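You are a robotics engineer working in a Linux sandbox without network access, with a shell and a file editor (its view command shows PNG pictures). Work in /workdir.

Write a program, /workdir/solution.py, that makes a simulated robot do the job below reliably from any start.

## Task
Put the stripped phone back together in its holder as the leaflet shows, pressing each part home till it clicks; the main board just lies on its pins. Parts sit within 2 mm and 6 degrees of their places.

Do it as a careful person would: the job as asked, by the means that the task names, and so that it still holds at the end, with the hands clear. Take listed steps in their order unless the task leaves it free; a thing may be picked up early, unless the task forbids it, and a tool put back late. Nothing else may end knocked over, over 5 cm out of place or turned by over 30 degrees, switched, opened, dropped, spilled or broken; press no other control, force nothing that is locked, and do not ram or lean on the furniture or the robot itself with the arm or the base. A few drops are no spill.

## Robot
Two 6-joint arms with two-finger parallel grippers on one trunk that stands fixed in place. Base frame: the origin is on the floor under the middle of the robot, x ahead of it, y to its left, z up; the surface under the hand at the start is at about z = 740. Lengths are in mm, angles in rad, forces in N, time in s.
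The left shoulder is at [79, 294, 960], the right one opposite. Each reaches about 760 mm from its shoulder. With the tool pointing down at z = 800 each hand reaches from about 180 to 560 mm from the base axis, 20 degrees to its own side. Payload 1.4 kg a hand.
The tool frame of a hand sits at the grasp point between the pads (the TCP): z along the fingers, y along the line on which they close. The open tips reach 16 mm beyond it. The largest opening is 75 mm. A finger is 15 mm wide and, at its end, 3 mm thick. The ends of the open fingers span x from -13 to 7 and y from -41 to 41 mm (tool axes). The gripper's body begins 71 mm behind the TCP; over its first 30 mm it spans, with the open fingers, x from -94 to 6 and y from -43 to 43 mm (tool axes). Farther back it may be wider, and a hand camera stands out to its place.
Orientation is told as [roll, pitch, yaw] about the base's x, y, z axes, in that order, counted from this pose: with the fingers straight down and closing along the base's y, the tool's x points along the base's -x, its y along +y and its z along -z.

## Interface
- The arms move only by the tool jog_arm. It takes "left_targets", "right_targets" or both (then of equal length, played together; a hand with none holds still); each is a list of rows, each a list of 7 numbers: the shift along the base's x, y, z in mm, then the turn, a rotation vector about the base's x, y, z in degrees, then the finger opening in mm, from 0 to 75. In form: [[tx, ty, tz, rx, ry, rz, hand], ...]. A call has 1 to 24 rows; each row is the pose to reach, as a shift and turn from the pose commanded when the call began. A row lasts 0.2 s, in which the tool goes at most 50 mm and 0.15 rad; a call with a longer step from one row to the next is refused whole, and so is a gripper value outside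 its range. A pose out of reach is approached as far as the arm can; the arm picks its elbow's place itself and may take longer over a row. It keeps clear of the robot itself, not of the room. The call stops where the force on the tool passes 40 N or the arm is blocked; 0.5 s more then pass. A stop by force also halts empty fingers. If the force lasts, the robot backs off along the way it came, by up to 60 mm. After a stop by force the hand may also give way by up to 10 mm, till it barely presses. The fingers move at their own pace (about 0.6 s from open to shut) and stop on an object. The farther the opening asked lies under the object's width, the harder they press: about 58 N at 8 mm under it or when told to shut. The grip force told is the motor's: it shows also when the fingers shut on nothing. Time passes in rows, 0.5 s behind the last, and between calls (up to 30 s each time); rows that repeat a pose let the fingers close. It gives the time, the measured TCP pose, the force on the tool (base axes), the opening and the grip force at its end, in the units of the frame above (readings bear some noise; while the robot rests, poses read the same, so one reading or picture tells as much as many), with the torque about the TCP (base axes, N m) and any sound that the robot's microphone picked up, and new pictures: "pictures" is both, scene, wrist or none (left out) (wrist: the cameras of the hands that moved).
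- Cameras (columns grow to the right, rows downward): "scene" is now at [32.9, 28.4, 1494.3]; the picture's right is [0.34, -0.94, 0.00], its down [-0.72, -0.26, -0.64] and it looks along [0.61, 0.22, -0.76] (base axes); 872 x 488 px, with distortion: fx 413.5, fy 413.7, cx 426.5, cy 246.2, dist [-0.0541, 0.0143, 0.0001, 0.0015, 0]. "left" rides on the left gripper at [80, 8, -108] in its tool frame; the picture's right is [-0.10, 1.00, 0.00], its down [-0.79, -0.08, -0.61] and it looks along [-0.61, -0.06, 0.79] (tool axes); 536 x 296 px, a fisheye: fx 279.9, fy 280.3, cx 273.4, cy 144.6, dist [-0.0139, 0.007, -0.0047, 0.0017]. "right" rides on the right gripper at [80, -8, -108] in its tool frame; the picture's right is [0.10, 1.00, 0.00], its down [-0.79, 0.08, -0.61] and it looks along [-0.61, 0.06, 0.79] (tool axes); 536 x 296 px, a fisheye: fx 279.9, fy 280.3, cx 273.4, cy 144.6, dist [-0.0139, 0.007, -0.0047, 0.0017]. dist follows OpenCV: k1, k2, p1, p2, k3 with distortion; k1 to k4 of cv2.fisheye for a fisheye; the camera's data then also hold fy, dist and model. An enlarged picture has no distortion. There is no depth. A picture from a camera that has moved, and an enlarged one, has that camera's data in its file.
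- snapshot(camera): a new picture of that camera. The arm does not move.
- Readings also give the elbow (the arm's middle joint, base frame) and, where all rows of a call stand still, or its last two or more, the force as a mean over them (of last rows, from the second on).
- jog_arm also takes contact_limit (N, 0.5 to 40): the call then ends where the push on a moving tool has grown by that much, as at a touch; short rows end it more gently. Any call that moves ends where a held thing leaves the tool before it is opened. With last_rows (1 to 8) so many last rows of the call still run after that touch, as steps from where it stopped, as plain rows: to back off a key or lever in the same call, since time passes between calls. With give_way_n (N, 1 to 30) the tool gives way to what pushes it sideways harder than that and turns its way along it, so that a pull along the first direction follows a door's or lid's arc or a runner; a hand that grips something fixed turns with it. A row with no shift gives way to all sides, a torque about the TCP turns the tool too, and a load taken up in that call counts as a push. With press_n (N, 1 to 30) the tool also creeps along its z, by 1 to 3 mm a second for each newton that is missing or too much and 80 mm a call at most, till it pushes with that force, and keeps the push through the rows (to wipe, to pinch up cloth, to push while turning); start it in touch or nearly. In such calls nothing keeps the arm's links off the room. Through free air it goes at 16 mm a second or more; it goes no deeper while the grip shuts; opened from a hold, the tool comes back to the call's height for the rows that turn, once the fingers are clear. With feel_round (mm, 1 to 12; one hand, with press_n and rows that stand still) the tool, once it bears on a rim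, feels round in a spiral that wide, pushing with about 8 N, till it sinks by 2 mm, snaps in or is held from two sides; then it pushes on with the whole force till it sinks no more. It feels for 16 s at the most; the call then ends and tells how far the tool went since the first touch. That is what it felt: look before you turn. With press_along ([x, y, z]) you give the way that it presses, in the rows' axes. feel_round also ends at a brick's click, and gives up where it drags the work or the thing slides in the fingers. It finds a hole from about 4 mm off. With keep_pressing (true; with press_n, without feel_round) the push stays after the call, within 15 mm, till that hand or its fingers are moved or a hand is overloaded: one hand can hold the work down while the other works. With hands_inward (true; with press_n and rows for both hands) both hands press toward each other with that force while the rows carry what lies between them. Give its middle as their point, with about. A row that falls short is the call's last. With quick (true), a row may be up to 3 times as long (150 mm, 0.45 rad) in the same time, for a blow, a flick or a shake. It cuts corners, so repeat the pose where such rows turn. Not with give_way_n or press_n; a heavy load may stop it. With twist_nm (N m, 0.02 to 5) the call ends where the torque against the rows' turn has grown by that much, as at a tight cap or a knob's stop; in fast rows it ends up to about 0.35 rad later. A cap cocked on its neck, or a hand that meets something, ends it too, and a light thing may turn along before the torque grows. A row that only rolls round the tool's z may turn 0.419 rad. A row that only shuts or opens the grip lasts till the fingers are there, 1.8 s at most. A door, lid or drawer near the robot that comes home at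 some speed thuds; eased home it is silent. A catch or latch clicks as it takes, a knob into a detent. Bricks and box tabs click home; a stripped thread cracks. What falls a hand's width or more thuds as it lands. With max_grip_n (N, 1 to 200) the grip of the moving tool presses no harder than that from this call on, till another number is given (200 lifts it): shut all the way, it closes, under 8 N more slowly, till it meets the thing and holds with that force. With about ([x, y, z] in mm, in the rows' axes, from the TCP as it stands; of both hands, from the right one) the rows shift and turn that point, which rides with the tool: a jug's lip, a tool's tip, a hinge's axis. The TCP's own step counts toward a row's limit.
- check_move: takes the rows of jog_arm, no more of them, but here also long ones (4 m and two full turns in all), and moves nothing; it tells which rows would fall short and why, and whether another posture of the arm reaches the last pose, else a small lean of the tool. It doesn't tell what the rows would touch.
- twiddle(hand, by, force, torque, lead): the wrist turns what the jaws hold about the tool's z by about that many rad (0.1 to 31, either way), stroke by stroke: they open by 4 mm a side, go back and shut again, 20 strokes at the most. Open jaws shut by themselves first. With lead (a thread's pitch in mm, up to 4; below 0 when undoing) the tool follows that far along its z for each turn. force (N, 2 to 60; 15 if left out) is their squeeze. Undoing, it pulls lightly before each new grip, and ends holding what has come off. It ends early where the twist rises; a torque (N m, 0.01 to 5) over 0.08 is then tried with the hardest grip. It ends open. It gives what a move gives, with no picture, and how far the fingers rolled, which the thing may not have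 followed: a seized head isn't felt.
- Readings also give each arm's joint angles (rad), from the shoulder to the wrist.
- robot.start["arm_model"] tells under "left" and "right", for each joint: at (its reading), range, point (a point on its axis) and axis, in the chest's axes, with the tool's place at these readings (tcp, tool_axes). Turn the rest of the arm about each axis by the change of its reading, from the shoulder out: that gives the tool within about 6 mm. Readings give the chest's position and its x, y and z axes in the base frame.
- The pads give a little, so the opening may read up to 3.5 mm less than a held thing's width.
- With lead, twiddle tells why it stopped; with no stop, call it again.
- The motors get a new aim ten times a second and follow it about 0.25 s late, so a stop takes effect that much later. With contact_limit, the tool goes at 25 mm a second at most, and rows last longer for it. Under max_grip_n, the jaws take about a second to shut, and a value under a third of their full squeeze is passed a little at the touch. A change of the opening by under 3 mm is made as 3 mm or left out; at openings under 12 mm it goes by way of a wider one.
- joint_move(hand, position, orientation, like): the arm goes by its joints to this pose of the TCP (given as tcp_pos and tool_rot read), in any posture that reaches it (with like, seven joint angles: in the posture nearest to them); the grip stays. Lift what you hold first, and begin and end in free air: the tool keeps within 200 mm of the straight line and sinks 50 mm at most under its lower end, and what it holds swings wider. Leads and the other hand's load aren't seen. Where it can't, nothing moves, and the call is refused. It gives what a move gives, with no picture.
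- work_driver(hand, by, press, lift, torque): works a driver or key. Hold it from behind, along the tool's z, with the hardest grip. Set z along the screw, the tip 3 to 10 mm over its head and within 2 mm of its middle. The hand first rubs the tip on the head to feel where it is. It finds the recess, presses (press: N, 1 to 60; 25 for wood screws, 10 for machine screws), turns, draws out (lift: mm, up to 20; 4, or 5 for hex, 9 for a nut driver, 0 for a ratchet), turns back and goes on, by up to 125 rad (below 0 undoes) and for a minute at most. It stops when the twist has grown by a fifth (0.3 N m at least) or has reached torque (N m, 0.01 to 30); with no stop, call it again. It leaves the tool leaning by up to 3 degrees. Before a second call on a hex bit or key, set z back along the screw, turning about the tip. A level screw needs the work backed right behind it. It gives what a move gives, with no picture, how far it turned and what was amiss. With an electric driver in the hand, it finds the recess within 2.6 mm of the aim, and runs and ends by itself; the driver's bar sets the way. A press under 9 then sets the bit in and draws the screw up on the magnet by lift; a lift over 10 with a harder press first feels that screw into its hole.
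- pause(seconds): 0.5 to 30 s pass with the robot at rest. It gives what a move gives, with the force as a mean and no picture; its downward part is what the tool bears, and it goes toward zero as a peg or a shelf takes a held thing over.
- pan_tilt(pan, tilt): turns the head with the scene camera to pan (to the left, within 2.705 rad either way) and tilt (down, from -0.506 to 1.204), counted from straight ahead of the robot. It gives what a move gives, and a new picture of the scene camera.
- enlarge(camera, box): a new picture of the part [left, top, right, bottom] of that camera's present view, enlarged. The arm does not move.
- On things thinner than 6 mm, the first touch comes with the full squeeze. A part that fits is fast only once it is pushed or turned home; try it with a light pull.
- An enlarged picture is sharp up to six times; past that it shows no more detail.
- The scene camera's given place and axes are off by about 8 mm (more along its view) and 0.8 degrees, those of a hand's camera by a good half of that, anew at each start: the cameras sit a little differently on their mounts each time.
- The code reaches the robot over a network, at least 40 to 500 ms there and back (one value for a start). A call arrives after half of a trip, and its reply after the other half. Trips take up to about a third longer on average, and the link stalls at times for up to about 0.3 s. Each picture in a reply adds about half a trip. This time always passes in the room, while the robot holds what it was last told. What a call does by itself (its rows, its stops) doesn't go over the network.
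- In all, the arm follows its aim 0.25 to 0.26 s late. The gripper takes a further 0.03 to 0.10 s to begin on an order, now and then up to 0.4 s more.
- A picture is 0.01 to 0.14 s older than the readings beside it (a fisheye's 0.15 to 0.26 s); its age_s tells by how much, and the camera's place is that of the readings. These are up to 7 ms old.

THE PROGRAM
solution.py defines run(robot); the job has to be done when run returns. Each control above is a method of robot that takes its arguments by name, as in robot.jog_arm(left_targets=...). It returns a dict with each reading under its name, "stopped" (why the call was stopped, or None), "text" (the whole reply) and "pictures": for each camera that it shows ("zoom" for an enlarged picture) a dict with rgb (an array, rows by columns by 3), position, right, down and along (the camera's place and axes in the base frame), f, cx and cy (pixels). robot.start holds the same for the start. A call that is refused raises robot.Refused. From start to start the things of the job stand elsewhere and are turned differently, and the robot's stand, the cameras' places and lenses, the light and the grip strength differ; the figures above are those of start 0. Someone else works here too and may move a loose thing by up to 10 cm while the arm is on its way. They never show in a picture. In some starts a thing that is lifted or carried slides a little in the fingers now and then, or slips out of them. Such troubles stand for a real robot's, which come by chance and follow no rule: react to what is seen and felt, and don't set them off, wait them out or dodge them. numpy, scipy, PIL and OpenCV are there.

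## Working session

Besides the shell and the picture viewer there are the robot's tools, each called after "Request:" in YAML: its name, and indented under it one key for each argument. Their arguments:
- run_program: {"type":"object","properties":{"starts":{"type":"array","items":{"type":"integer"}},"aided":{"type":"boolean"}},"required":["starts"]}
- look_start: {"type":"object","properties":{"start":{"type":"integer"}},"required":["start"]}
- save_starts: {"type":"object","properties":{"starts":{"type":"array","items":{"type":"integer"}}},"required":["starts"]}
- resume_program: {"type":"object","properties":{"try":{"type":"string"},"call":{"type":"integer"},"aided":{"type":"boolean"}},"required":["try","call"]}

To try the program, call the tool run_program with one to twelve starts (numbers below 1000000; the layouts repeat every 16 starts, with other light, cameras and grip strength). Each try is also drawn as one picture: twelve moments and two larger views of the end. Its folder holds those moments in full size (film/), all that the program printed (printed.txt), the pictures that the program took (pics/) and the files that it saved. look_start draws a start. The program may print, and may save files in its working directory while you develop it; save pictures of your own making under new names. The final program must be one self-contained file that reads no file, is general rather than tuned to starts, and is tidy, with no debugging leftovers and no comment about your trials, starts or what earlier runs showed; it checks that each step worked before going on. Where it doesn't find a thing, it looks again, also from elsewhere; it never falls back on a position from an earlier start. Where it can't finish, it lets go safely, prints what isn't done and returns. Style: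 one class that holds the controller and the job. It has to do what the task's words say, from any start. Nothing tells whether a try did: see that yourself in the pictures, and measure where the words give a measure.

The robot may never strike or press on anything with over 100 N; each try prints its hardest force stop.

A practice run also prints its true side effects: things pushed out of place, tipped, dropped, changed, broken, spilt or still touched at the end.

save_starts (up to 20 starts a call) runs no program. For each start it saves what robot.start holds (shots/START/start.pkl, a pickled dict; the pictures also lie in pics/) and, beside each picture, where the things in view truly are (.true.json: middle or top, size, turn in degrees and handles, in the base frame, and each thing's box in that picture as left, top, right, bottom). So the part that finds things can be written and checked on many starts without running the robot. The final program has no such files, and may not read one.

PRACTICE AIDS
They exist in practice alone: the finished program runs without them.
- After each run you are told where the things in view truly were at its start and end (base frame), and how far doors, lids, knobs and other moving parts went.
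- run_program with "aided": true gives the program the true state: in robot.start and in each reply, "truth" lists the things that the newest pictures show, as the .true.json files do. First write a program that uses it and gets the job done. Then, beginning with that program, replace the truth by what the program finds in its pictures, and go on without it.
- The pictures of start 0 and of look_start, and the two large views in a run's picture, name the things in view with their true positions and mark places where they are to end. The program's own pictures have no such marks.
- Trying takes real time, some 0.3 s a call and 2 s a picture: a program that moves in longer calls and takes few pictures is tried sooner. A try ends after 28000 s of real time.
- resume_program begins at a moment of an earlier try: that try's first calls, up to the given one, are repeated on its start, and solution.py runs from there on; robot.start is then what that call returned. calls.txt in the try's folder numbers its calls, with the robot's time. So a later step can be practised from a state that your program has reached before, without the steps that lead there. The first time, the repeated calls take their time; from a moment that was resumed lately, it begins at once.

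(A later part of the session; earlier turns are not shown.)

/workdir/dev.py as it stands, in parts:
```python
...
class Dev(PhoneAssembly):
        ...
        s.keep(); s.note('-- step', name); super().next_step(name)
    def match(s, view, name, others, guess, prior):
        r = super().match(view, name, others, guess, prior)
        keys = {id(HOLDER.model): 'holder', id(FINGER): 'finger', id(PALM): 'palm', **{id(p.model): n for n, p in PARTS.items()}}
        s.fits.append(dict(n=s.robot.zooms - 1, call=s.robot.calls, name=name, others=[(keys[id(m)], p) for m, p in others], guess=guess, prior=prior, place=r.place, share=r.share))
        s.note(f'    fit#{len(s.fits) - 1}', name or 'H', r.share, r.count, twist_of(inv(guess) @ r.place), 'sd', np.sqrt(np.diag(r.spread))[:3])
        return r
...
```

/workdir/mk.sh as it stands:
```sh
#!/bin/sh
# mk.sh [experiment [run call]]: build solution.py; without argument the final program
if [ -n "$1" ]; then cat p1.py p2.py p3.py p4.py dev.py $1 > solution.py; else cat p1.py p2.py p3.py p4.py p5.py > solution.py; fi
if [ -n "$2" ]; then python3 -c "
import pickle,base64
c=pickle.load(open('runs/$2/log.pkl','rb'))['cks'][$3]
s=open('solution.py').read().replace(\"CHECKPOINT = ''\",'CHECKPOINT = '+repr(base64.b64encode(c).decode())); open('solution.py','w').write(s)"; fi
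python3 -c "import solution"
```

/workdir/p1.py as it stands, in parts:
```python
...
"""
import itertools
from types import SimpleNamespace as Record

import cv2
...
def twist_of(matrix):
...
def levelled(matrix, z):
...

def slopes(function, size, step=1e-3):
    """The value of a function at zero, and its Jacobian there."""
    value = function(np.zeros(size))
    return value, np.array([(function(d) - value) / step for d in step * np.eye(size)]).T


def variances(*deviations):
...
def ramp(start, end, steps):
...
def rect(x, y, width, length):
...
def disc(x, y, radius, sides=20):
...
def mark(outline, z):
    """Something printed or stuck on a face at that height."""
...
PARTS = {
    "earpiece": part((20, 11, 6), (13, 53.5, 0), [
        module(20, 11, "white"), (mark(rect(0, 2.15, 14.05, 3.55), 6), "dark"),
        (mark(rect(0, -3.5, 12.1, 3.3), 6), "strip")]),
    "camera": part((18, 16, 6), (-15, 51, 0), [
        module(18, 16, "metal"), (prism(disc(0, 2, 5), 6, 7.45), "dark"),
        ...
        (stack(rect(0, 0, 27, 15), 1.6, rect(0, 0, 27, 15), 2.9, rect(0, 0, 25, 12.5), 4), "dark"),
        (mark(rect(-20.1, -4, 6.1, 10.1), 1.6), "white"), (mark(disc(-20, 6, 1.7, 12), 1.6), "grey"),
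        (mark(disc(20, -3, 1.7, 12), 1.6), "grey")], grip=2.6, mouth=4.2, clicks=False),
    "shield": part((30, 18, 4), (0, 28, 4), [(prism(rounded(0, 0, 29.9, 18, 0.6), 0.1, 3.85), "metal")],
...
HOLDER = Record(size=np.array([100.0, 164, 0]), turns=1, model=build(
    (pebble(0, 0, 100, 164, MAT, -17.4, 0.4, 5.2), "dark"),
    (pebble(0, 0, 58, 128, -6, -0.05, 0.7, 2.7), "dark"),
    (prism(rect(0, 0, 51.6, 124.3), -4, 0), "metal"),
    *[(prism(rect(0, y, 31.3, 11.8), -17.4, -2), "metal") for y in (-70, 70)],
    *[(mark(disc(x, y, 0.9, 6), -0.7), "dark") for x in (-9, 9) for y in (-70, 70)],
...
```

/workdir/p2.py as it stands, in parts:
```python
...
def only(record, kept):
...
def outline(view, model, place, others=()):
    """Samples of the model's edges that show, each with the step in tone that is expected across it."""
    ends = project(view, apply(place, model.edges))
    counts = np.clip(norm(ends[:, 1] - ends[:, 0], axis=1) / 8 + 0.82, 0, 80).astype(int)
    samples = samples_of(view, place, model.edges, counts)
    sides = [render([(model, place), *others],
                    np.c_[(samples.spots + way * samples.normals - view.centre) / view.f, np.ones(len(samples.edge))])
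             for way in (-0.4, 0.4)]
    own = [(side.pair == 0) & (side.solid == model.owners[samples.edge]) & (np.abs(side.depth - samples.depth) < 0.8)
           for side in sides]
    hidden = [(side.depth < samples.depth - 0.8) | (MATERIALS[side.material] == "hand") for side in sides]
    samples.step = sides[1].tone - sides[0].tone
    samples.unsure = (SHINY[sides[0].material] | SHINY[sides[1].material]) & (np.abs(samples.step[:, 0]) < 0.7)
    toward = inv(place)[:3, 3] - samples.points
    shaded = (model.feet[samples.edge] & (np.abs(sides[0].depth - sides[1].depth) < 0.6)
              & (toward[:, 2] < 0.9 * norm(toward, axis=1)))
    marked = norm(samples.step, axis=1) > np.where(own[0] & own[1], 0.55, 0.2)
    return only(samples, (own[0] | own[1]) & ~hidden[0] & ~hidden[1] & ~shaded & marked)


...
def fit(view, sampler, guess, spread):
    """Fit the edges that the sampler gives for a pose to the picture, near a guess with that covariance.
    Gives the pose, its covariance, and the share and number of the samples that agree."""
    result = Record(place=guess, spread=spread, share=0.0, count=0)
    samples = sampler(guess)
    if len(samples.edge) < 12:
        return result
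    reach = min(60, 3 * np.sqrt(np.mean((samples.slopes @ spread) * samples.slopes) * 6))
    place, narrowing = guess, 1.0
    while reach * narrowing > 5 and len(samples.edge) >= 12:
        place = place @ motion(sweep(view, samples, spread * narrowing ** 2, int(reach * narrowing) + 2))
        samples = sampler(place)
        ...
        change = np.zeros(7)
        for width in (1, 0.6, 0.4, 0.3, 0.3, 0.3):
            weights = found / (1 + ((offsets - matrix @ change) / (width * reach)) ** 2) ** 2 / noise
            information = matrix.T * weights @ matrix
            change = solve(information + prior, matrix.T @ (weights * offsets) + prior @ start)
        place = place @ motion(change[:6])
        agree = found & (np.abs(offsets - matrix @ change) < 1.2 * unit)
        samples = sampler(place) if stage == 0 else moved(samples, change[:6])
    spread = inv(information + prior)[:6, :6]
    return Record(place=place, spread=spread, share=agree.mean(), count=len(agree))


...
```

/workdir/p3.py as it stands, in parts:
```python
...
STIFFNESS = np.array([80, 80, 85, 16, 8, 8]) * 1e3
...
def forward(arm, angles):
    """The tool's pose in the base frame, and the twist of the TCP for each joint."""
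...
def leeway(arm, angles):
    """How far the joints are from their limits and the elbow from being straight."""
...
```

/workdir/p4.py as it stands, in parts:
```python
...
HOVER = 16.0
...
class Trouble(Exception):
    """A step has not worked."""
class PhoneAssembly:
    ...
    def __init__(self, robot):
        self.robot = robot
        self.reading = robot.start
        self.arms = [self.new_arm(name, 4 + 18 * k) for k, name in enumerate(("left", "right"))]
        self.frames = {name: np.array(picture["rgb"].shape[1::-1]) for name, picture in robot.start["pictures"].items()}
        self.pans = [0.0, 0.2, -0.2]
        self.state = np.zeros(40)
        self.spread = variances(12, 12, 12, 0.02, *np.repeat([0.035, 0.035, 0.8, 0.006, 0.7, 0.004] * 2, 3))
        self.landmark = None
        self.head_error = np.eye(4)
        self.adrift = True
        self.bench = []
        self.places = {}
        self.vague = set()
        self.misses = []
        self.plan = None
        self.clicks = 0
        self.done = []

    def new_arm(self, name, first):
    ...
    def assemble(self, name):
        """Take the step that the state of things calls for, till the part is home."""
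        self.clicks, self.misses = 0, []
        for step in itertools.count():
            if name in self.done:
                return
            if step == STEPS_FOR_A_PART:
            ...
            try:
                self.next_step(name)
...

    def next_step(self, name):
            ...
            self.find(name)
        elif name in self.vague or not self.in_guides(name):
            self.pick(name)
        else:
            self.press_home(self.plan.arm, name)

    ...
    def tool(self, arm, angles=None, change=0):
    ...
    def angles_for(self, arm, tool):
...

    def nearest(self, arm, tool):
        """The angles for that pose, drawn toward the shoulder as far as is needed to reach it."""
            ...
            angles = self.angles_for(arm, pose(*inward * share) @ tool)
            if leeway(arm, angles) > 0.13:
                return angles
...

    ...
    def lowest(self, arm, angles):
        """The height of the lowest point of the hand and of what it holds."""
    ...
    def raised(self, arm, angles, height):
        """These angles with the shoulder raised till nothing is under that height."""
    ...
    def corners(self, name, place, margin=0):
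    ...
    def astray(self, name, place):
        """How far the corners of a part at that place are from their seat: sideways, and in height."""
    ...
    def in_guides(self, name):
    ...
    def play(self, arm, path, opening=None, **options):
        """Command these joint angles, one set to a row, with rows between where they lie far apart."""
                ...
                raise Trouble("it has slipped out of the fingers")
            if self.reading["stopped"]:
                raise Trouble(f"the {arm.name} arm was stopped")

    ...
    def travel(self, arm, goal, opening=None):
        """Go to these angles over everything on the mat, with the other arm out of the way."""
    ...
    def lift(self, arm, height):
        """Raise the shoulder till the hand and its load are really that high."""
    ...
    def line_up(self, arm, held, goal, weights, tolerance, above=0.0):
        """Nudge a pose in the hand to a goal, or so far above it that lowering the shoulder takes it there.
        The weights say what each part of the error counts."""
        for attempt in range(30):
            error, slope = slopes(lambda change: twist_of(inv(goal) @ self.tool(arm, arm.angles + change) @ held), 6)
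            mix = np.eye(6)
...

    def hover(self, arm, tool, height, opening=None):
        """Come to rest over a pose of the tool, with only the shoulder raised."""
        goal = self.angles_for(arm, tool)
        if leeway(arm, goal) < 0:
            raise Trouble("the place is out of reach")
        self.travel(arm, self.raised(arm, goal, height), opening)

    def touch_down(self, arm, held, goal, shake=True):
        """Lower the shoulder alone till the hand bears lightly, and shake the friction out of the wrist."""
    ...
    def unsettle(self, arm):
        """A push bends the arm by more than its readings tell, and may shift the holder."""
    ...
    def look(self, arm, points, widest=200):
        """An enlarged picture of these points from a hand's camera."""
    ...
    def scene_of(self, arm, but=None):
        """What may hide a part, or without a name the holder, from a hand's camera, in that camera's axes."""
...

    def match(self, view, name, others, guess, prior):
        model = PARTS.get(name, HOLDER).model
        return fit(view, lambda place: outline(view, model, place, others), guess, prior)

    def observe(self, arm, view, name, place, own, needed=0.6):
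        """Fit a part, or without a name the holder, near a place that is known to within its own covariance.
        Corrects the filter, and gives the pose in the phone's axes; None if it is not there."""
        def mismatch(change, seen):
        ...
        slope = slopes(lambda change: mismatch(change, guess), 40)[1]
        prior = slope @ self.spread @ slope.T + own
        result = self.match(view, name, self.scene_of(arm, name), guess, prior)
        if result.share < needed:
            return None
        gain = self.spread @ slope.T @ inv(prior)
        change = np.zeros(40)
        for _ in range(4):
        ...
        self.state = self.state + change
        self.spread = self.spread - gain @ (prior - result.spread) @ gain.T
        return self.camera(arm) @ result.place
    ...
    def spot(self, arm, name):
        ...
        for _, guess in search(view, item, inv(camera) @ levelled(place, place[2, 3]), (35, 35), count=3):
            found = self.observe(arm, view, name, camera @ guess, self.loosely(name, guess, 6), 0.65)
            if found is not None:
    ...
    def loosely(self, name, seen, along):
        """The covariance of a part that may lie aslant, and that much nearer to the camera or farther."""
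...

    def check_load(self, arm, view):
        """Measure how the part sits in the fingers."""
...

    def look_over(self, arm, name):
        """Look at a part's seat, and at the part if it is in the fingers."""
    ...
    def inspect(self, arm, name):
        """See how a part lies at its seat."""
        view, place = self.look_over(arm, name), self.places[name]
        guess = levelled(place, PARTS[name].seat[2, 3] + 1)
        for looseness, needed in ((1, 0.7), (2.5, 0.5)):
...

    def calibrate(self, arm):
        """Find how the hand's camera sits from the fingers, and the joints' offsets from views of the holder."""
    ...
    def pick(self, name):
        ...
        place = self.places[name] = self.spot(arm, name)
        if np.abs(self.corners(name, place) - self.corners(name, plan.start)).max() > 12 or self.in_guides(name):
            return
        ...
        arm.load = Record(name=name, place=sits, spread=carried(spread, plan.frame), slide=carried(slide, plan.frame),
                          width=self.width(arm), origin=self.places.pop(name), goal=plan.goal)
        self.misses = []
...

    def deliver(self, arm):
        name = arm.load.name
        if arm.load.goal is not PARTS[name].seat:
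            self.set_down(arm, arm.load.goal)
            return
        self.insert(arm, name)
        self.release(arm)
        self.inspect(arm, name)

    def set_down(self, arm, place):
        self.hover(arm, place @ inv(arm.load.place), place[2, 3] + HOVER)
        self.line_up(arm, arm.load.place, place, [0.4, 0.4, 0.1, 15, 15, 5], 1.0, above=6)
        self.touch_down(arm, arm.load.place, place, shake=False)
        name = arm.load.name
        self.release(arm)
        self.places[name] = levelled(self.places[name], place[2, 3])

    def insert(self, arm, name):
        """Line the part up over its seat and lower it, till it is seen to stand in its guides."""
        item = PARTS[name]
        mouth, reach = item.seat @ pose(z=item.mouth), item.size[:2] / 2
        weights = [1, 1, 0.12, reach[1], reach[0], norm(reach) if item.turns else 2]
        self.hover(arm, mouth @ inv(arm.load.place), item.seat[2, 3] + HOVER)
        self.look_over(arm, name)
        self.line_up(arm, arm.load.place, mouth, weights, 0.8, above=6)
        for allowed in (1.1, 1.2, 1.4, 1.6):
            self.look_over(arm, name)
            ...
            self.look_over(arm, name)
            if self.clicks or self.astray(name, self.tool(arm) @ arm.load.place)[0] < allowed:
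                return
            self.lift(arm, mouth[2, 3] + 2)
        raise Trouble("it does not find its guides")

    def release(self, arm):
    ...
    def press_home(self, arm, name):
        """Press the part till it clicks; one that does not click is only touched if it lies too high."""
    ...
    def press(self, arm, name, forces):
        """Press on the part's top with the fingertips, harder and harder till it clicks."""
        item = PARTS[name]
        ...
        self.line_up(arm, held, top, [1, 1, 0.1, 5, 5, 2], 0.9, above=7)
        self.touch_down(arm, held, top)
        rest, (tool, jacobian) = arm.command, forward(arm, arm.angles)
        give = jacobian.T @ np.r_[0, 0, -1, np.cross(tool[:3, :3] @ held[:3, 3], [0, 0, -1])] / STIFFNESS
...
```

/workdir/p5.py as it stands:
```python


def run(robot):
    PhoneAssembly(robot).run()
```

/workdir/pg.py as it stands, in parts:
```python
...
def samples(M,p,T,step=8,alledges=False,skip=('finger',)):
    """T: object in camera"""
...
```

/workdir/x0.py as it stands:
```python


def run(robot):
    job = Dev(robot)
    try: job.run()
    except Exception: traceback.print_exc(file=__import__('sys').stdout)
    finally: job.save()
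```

View /workdir/pics/v.png

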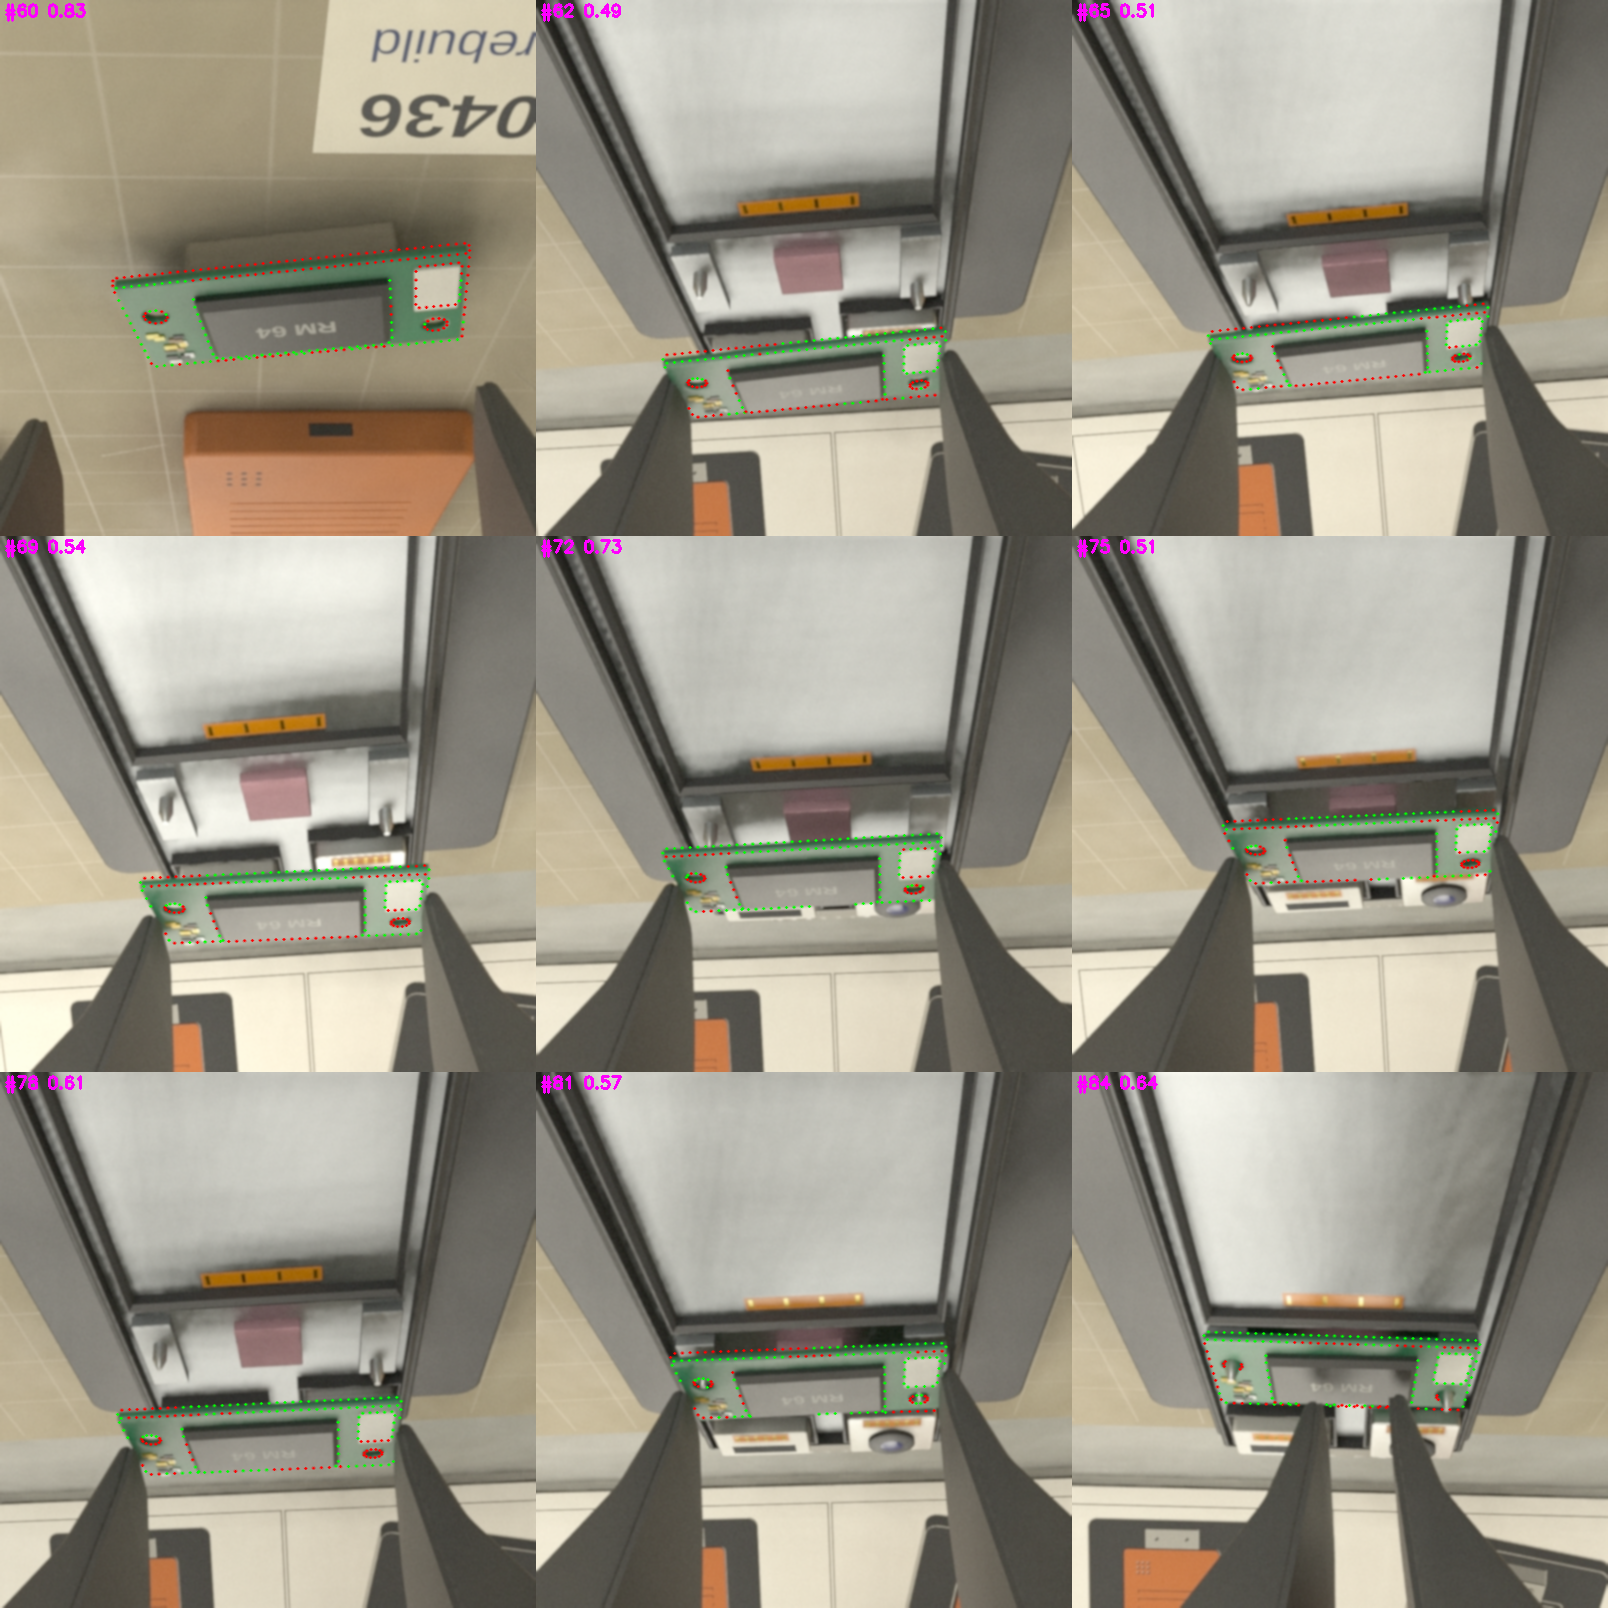

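```bash
cd /workdir && cp p4.py p4_v3.py && python3 - <<'E'
def sub(f,a,b):
    s=open(f).read(); assert s.count(a)==1,(f,a,s.count(a)); open(f,'w').write(s.replace(a,b))
sub('p2.py','''    marked = norm(samples.step, axis=1) > np.where(own[0] & own[1], 0.55, 0.2)
    return only(samples, (own[0] | own[1]) & ~hidden[0] & ~hidden[1] & ~shaded & marked)''','''    crease = own[0] & samples.unsure & (np.abs(samples.step[:, 0]) > 0.55)
    border = (own[0] != own[1]) & (norm(samples.step, axis=1) > 0.2)
    return only(samples, (crease | border) & ~hidden[0] & ~hidden[1] & ~shaded)''')
sub('p1.py','''(mark(rect(-20.1, -4, 6.1, 10.1), 1.6), "white"), (mark(disc(-20, 6, 1.7, 12), 1.6), "grey"),
        (mark(disc(20, -3, 1.7, 12), 1.6), "grey")], grip''','''(mark(rect(-20.1, -4, 6.1, 10.1), 1.6), "white")], grip''')
sub('p1.py','''import itertools
''','''import itertools
from contextlib import suppress
''')
sub('p1.py','''def slopes(function''','''def differ(first, second, spread):
    """Whether two poses lie farther apart than that covariance explains."""
    twist = twist_of(inv(first) @ second)
    return twist @ solve(spread, twist) > 18


def slopes(function''')
sub('p2.py','''    result = Record(place=guess, spread=spread, share=0.0, count=0)''','''    result = Record(place=guess, prior=spread, spread=spread, share=0.0, count=0)''')
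sub('p2.py','''    spread = inv(information + prior)[:6, :6]
    return Record(place=place, spread=spread, share=agree.mean(), count=len(agree))''','''    return Record(place=place, prior=spread, spread=inv(information + prior)[:6, :6], share=agree.mean(),
                  count=len(agree))''')
f='p4.py'
sub(f,'''            if self.reading["stopped"]:
                raise Trouble(f"the {arm.name} arm was stopped")''','''            if self.reading["stopped"] and (arm.load or "left the tool" not in self.reading["stopped"]):
                raise Trouble(f"the {arm.name} arm was stopped")''')
sub(f,'''        for attempt in range(30):
            error, slope''','''        self.within_reach(arm, goal @ inv(held))
        for attempt in range(30):
            error, slope''')
sub(f,'''        goal = self.angles_for(arm, tool)
        if leeway(arm, goal) < 0:
            raise Trouble("the place is out of reach")
        self.travel(arm, self.raised(arm, goal, height), opening)
''','''        self.travel(arm, self.raised(arm, self.within_reach(arm, tool), height), opening)
''')
sub(f,'''    def nearest(self, arm, tool):''','''    def within_reach(self, arm, tool):
        angles = self.angles_for(arm, tool)
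        if leeway(arm, angles) < 0:
            raise Trouble("the place is out of reach")
        return angles

    def nearest(self, arm, tool):''')
sub(f,'''    def match(self, view, name, others, guess, prior):
        model = PARTS.get(name, HOLDER).model
        return fit(view, lambda place: outline(view, model, place, others), guess, prior)

    def observe(self, arm, view, name, place, own, needed=0.6):
        """Fit a part, or without a name the holder, near a place that is known to within its own covariance.
''','''    def match(self, view, name, others, guess, *priors):
        """Fit a part, or without a name the holder; a later, wider prior counts where it fits clearly better."""
        model, best = PARTS.get(name, HOLDER).model, Record(share=-1)
        for prior in priors:
            if best.share < 0.85:
                result = fit(view, lambda place: outline(view, model, place, others), guess, prior)
                best = result if result.share > best.share + 0.1 else best
        return best

    def observe(self, arm, view, name, place, *owns, needed=0.6):
        """Fit a thing near a place that is known to within one of its own covariances.
''')
sub(f,'''        prior = slope @ self.spread @ slope.T + own
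        result = self.match(view, name, self.scene_of(arm, name), guess, prior)
        if result.share < needed:
            return None
        gain = self.spread @ slope.T @ inv(prior)
''','''        priors = [slope @ self.spread @ slope.T + own for own in owns]
        result = self.match(view, name, self.scene_of(arm, name), guess, *priors)
        if result.share < needed:
            return None
        gain = self.spread @ slope.T @ inv(result.prior)
''')
sub(f,'''gain @ (prior - result.spread) @ gain.T''','''gain @ (result.prior - result.spread) @ gain.T''')
sub(f,'''self.loosely(name, guess, 6), 0.65)''','''self.loosely(name, guess, 6), needed=0.65)''')
s=open(f).read()
old=s[s.index('    def check_load('):s.index('    def look_over(')]
sub(f,old,'''    def seen_in_hand(self, arm, view):
        load = arm.load
        result = self.match(view, load.name, self.scene_of(arm, load.name), inv(arm.mount) @ load.place,
                            load.spread, load.spread + load.slide)
        if result.share < 0.4:
            raise Trouble("it is not clear how it sits in the fingers")
        return arm.mount @ result.place

    def check_load(self, arm, view):
        """Measure how the part sits in the fingers; if it seems to have slid, look again before another background."""
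        load, place = arm.load, self.seen_in_hand(arm, view)
        if differ(load.place, place, load.spread):
            self.lift(arm, self.lowest(arm, arm.angles) + 3)
            view = self.look(arm, self.corners(load.name, self.tool(arm) @ place, 10))
            first, place = place, self.seen_in_hand(arm, view)
            if differ(load.place, place, load.spread) and differ(first, place, load.spread):
                raise Trouble("it is not clear how it sits in the fingers")
        load.place = place

''')
old=s[s.index('        guess = levelled(place, PARTS[name].seat[2, 3] + 1)'):s.index('    def calibrate(')]
sub(f,old,'''        own = variances(0.8, 0.8, 1.2, 0.05, 0.05, 0.035 if PARTS[name].turns else 1e-3)
        found = self.observe(arm, view, name, levelled(place, PARTS[name].seat[2, 3] + 1), own, 7 * own, needed=0.5)
        if found is None:
            self.vague.add(name)
            raise Trouble("it is not to be seen in its seat")
        self.places[name] = found

''')
sub(f,'''origin=self.places.pop(name), goal=plan.goal)''','''origin=self.places.pop(name), goal=plan.goal, tries=0)''')
old=s[s.index('    def deliver('):s.index('    def insert(')]
sub(f,old,'''    def deliver(self, arm):
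        """Take the part to its goal; if that fails again and again, put it back to take it anew."""
        load = arm.load
        load.tries += 1
        if load.tries > 2:
            self.set_down(arm, load.origin)
        elif load.goal is not PARTS[load.name].seat:
            self.set_down(arm, load.goal)
        else:
            self.insert(arm, load.name)
            self.release(arm)
            if not self.clicks:
                self.inspect(arm, load.name)

    def set_down(self, arm, place):
        name, held = arm.load.name, inv(self.plan.tool)
        held[:3, 3] = arm.load.place[:3, 3]
        self.travel(arm, self.raised(arm, self.nearest(arm, place @ inv(held), 0), place[2, 3] + HOVER))
        with suppress(Trouble):
            self.line_up(arm, held, place, [0.4, 0.4, 0.1, 15, 15, 5], 1.0, above=6)
        if arm.load:
            self.touch_down(arm, held, place, shake=False)
            self.release(arm)
            self.places[name] = levelled(self.places[name], place[2, 3])

''')
sub(f,'''    def nearest(self, arm, tool):''','''    def nearest(self, arm, tool, room=0.13):''')
sub(f,'''            if leeway(arm, angles) > 0.13:''','''            if leeway(arm, angles) > room:''')
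sub(f,'''            if self.clicks or self.astray(name, self.tool(arm) @ arm.load.place)[0] < allowed:
                return
''','''            if self.clicks or self.astray(name, self.tool(arm) @ arm.load.place)[0] < allowed:
                if item.clicks and not self.clicks:
                    self.push(arm, arm.load.place, item.seat, (12, 15))
                return
''')
old=s[s.index('        self.touch_down(arm, held, top)\n'):]
sub(f,old,'''        self.push(arm, held, top, forces)
        self.lift(arm, top[2, 3] + 5)

    def push(self, arm, held, goal, forces):
        """Touch down with a pose in the hand, and bear on it harder and harder till something clicks."""
        self.touch_down(arm, held, goal)
        rest, (tool, jacobian) = arm.command, forward(arm, arm.angles)
        give = jacobian.T @ np.r_[0, 0, -1, np.cross(tool[:3, :3] @ held[:3, 3], [0, 0, -1])] / STIFFNESS
        for force in forces:
            if not self.clicks:
                self.play(arm, ramp(arm.command, rest + force * give, 3) + [rest + force * give] * 2)
        self.play(arm, ramp(arm.command, rest, 2) + [arm.angles])
        self.unsettle(arm)
''')
sub(f,'''        """Press on the part's top with the fingertips, harder and harder till it clicks."""''','''        """Press on the part's top with the fingertips."""''')
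sub('dev.py','''    def match(s, view, name, others, guess, prior):
        r = super().match(view, name, others, guess, prior)''','''    def match(s, view, name, others, guess, *priors):
        r = super().match(view, name, others, guess, *priors); prior = r.prior''')
sub('dev.py','''name or 'H', r.share''','''(name or 'H') + ('' if prior is priors[0] else ' WIDE'), r.share''')
E
python3 rf.py runs/021_start1 "[62,65,69,72,75,78,81,84]" 3 0.8; python3 rf.py runs/021_start1 "[86,88,91,93,95,96,97,99,102]" 3 0.8; ./mk.sh x0.py
```

```text
62 main board 0.47 -> 0.54 104 [ 0.01  0.64  0.35 -0.88 -1.05  0.11] [ 0.    0.88  0.4  -0.18 -1.23  0.3 ] d2 4.0
65 main board 0.45 -> 0.58 103 [ 0.03  0.09 -0.18 -0.33 -0.    0.14] [ 0.02  0.23 -0.1  -0.57 -0.51  0.24] d2 0.6
69 main board 0.54 -> 0.69 108 [-0.02 -0.46 -0.01 -0.73  2.36 -0.35] [-0.03 -0.22 -0.02 -0.69  1.92 -0.18] d2 3.1
72 main board 0.74 -> 0.86 100 [ 0.02  0.04 -0.03 -0.26 -0.42  0.06] [ 0.02  0.12 -0.04 -0.24 -0.44  0.05] d2 0.2
75 main board 0.57 -> 0.75 102 [ 0.01 -0.02  0.   -0.03  0.44  0.04] [ 0.03 -0.17  0.14 -0.12  0.05  0.21] d2 0.3
78 main board 0.55 -> 0.78 108 [-0.01 -0.14  0.1   0.91  0.23  0.  ] [-0.02  0.21 -0.06  0.13 -0.5  -0.07] d2 0.3
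81 main board 0.59 -> 0.89 96 [-0.02 -0.12  0.03  0.33  0.09  0.14] [-0.03  0.27 -0.04  0.05 -0.85  0.02] d2 0.8
84 main board 0.66 -> 0.70 122 [-0.    0.63 -1.21  0.2   0.55 -0.71] [ 0.    0.6  -1.18  0.24  0.54 -0.75] d2 1.7
86 shield 0.95 -> 0.92 154 [-2.74  1.14 -0.29 -0.04  0.01  1.92] [-2.73  1.23 -0.43  0.25 -0.02  1.85] d2 3.2
88 shield 0.79 -> 0.82 100 [-0.05 -0.73  0.42  0.41  1.62 -0.05] [ 0.05  0.16 -0.08  1.17  1.89  0.23] d2 3.7
91 shield 0.90 -> 0.88 97 [-0.05 -0.98  0.53 -0.81 -0.04 -0.14] [ 0.09 -0.75  0.34 -0.18  0.31 -0.21] d2 2.3
93 shield 0.96 -> 0.67 89 [-0.07  0.01 -0.02 -0.13 -0.01  0.06] [-0.07  0.07 -0.06  0.01  0.05 -0.05] d2 0.1
95 shield 0.77 -> 0.73 104 [-1.24 -0.66  0.94  3.62 -1.   -9.86] [-0.04  0.49  0.41  0.87  4.95 -2.13] d2 5.1
96 shield 0.50 -> 0.78 121 [-1.15  0.63  0.86  1.65 -1.92  2.27] [-1.06  0.81  0.27 -3.47  0.85  0.43] d2 2.0
97 shield 0.86 -> 0.92 65 [ 0.18  0.26  0.44 -0.18  0.45  1.23] [0.22 0.27 0.36 0.37 0.01 0.47] d2 0.1
99 shield 0.65 -> 0.74 98 [ 0.19  0.19  0.39 -0.03  0.12 -0.02] [0.14 0.24 0.32 0.37 0.43 0.18] d2 1.1
102 shield 0.83 -> 0.85 98 [-0.29 -0.17  1.53 10.86  1.54 -0.47] [-0.08 -0.16  0.13 -0.03 -0.2  -0.39] d2 0.7
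```

View /workdir/pics/v.png

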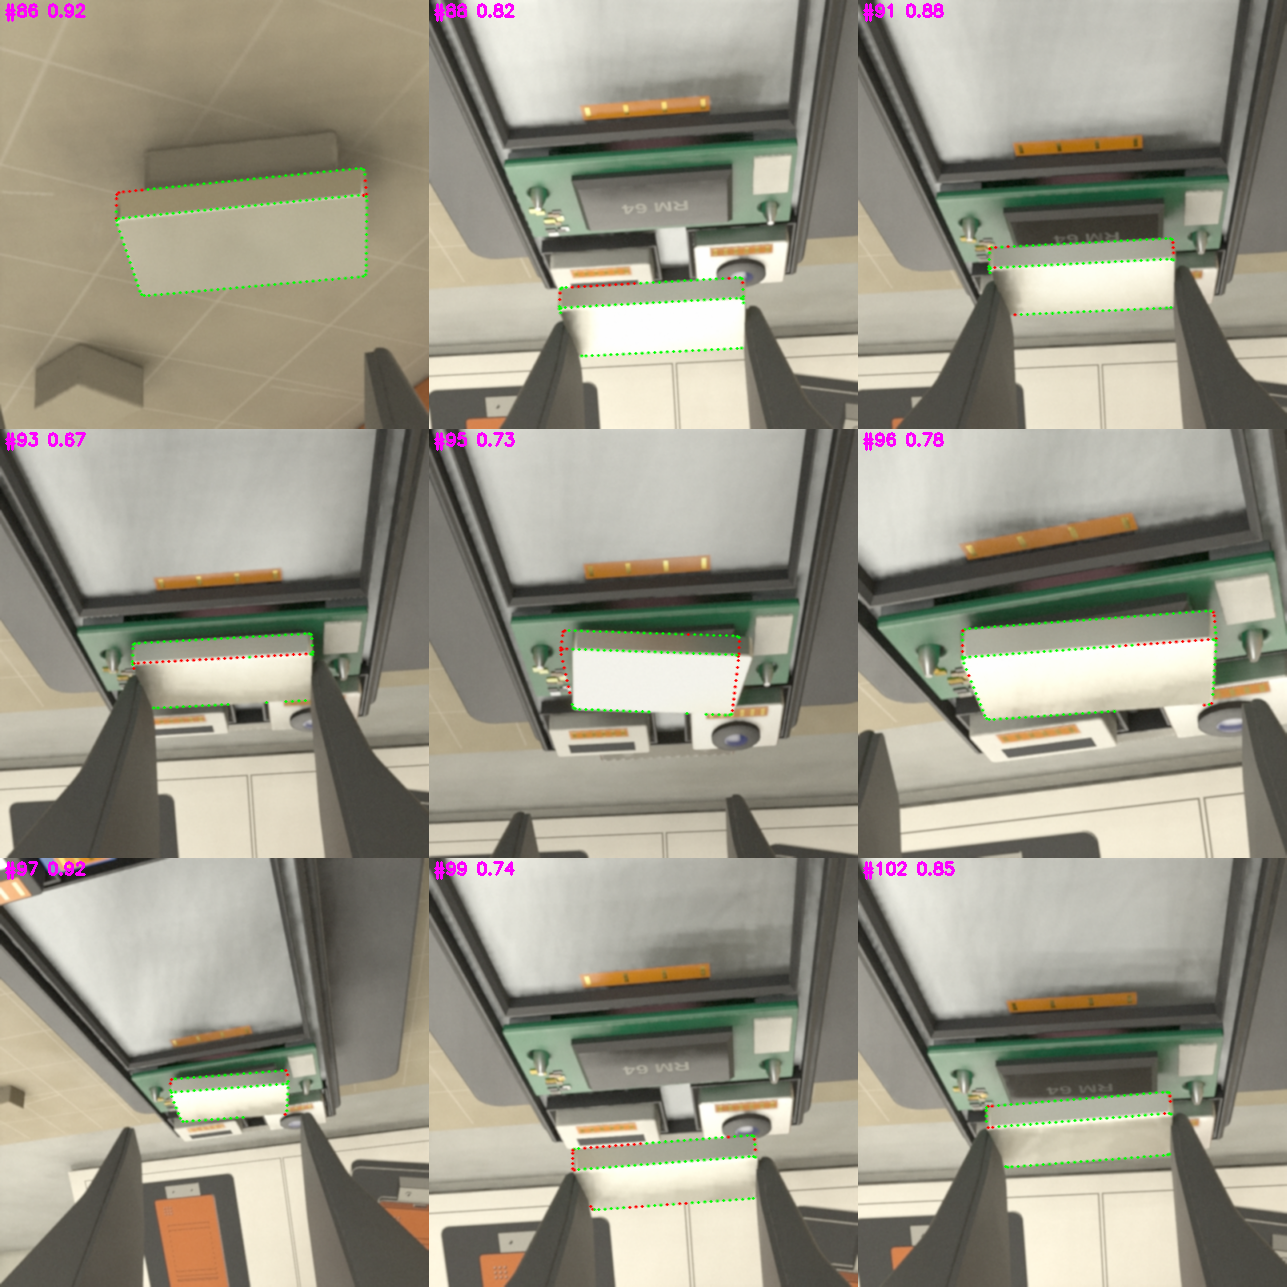

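```bash
cd /workdir && cat > ed.py <<'E'
def sub(f,a,b):
    s=open(f).read(); assert s.count(a)==1,(f,a,s.count(a)); open(f,'w').write(s.replace(a,b))
def between(f,a,b,new):
    s=open(f).read(); i=s.index(a); k=s.index(b,i) if b else len(s); open(f,'w').write(s[:i]+new+s[k:])
E
python3 - <<'E'
import sys; sys.path.insert(0,'/workdir')
from ed import *
f='p4.py'
sub(f,'''        self.clicks = 0
        self.done = []''','''        self.clicks = 0
        self.presses = 0
        self.done = []''')
sub(f,'''        self.clicks, self.misses = 0, []''','''        self.clicks, self.presses, self.misses = 0, 0, []''')
sub(f,'''        elif name in self.vague or not self.in_guides(name):
            self.pick(name)
        else:
            self.press_home(self.plan.arm, name)''','''        elif self.worth_pressing(name):
            self.press_home(self.plan.arm, name)
        else:
            self.pick(name)

    def worth_pressing(self, name):
        return name not in self.vague and self.in_guides(name) and self.presses < 3''')
sub(f,'''> 12 or self.in_guides(name):''','''> 12 or self.worth_pressing(name):''')
sub(f,'''tries=0)
        self.misses = []''','''tries=0)
        self.presses, self.misses = 0, []''')
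sub(f,'''        if not self.clicks:
            self.press(arm, name''','''        self.presses += 1
        if not self.clicks:
            self.press(arm, name''')
E
./mk.sh x0.py
```

```text
(no output)
```

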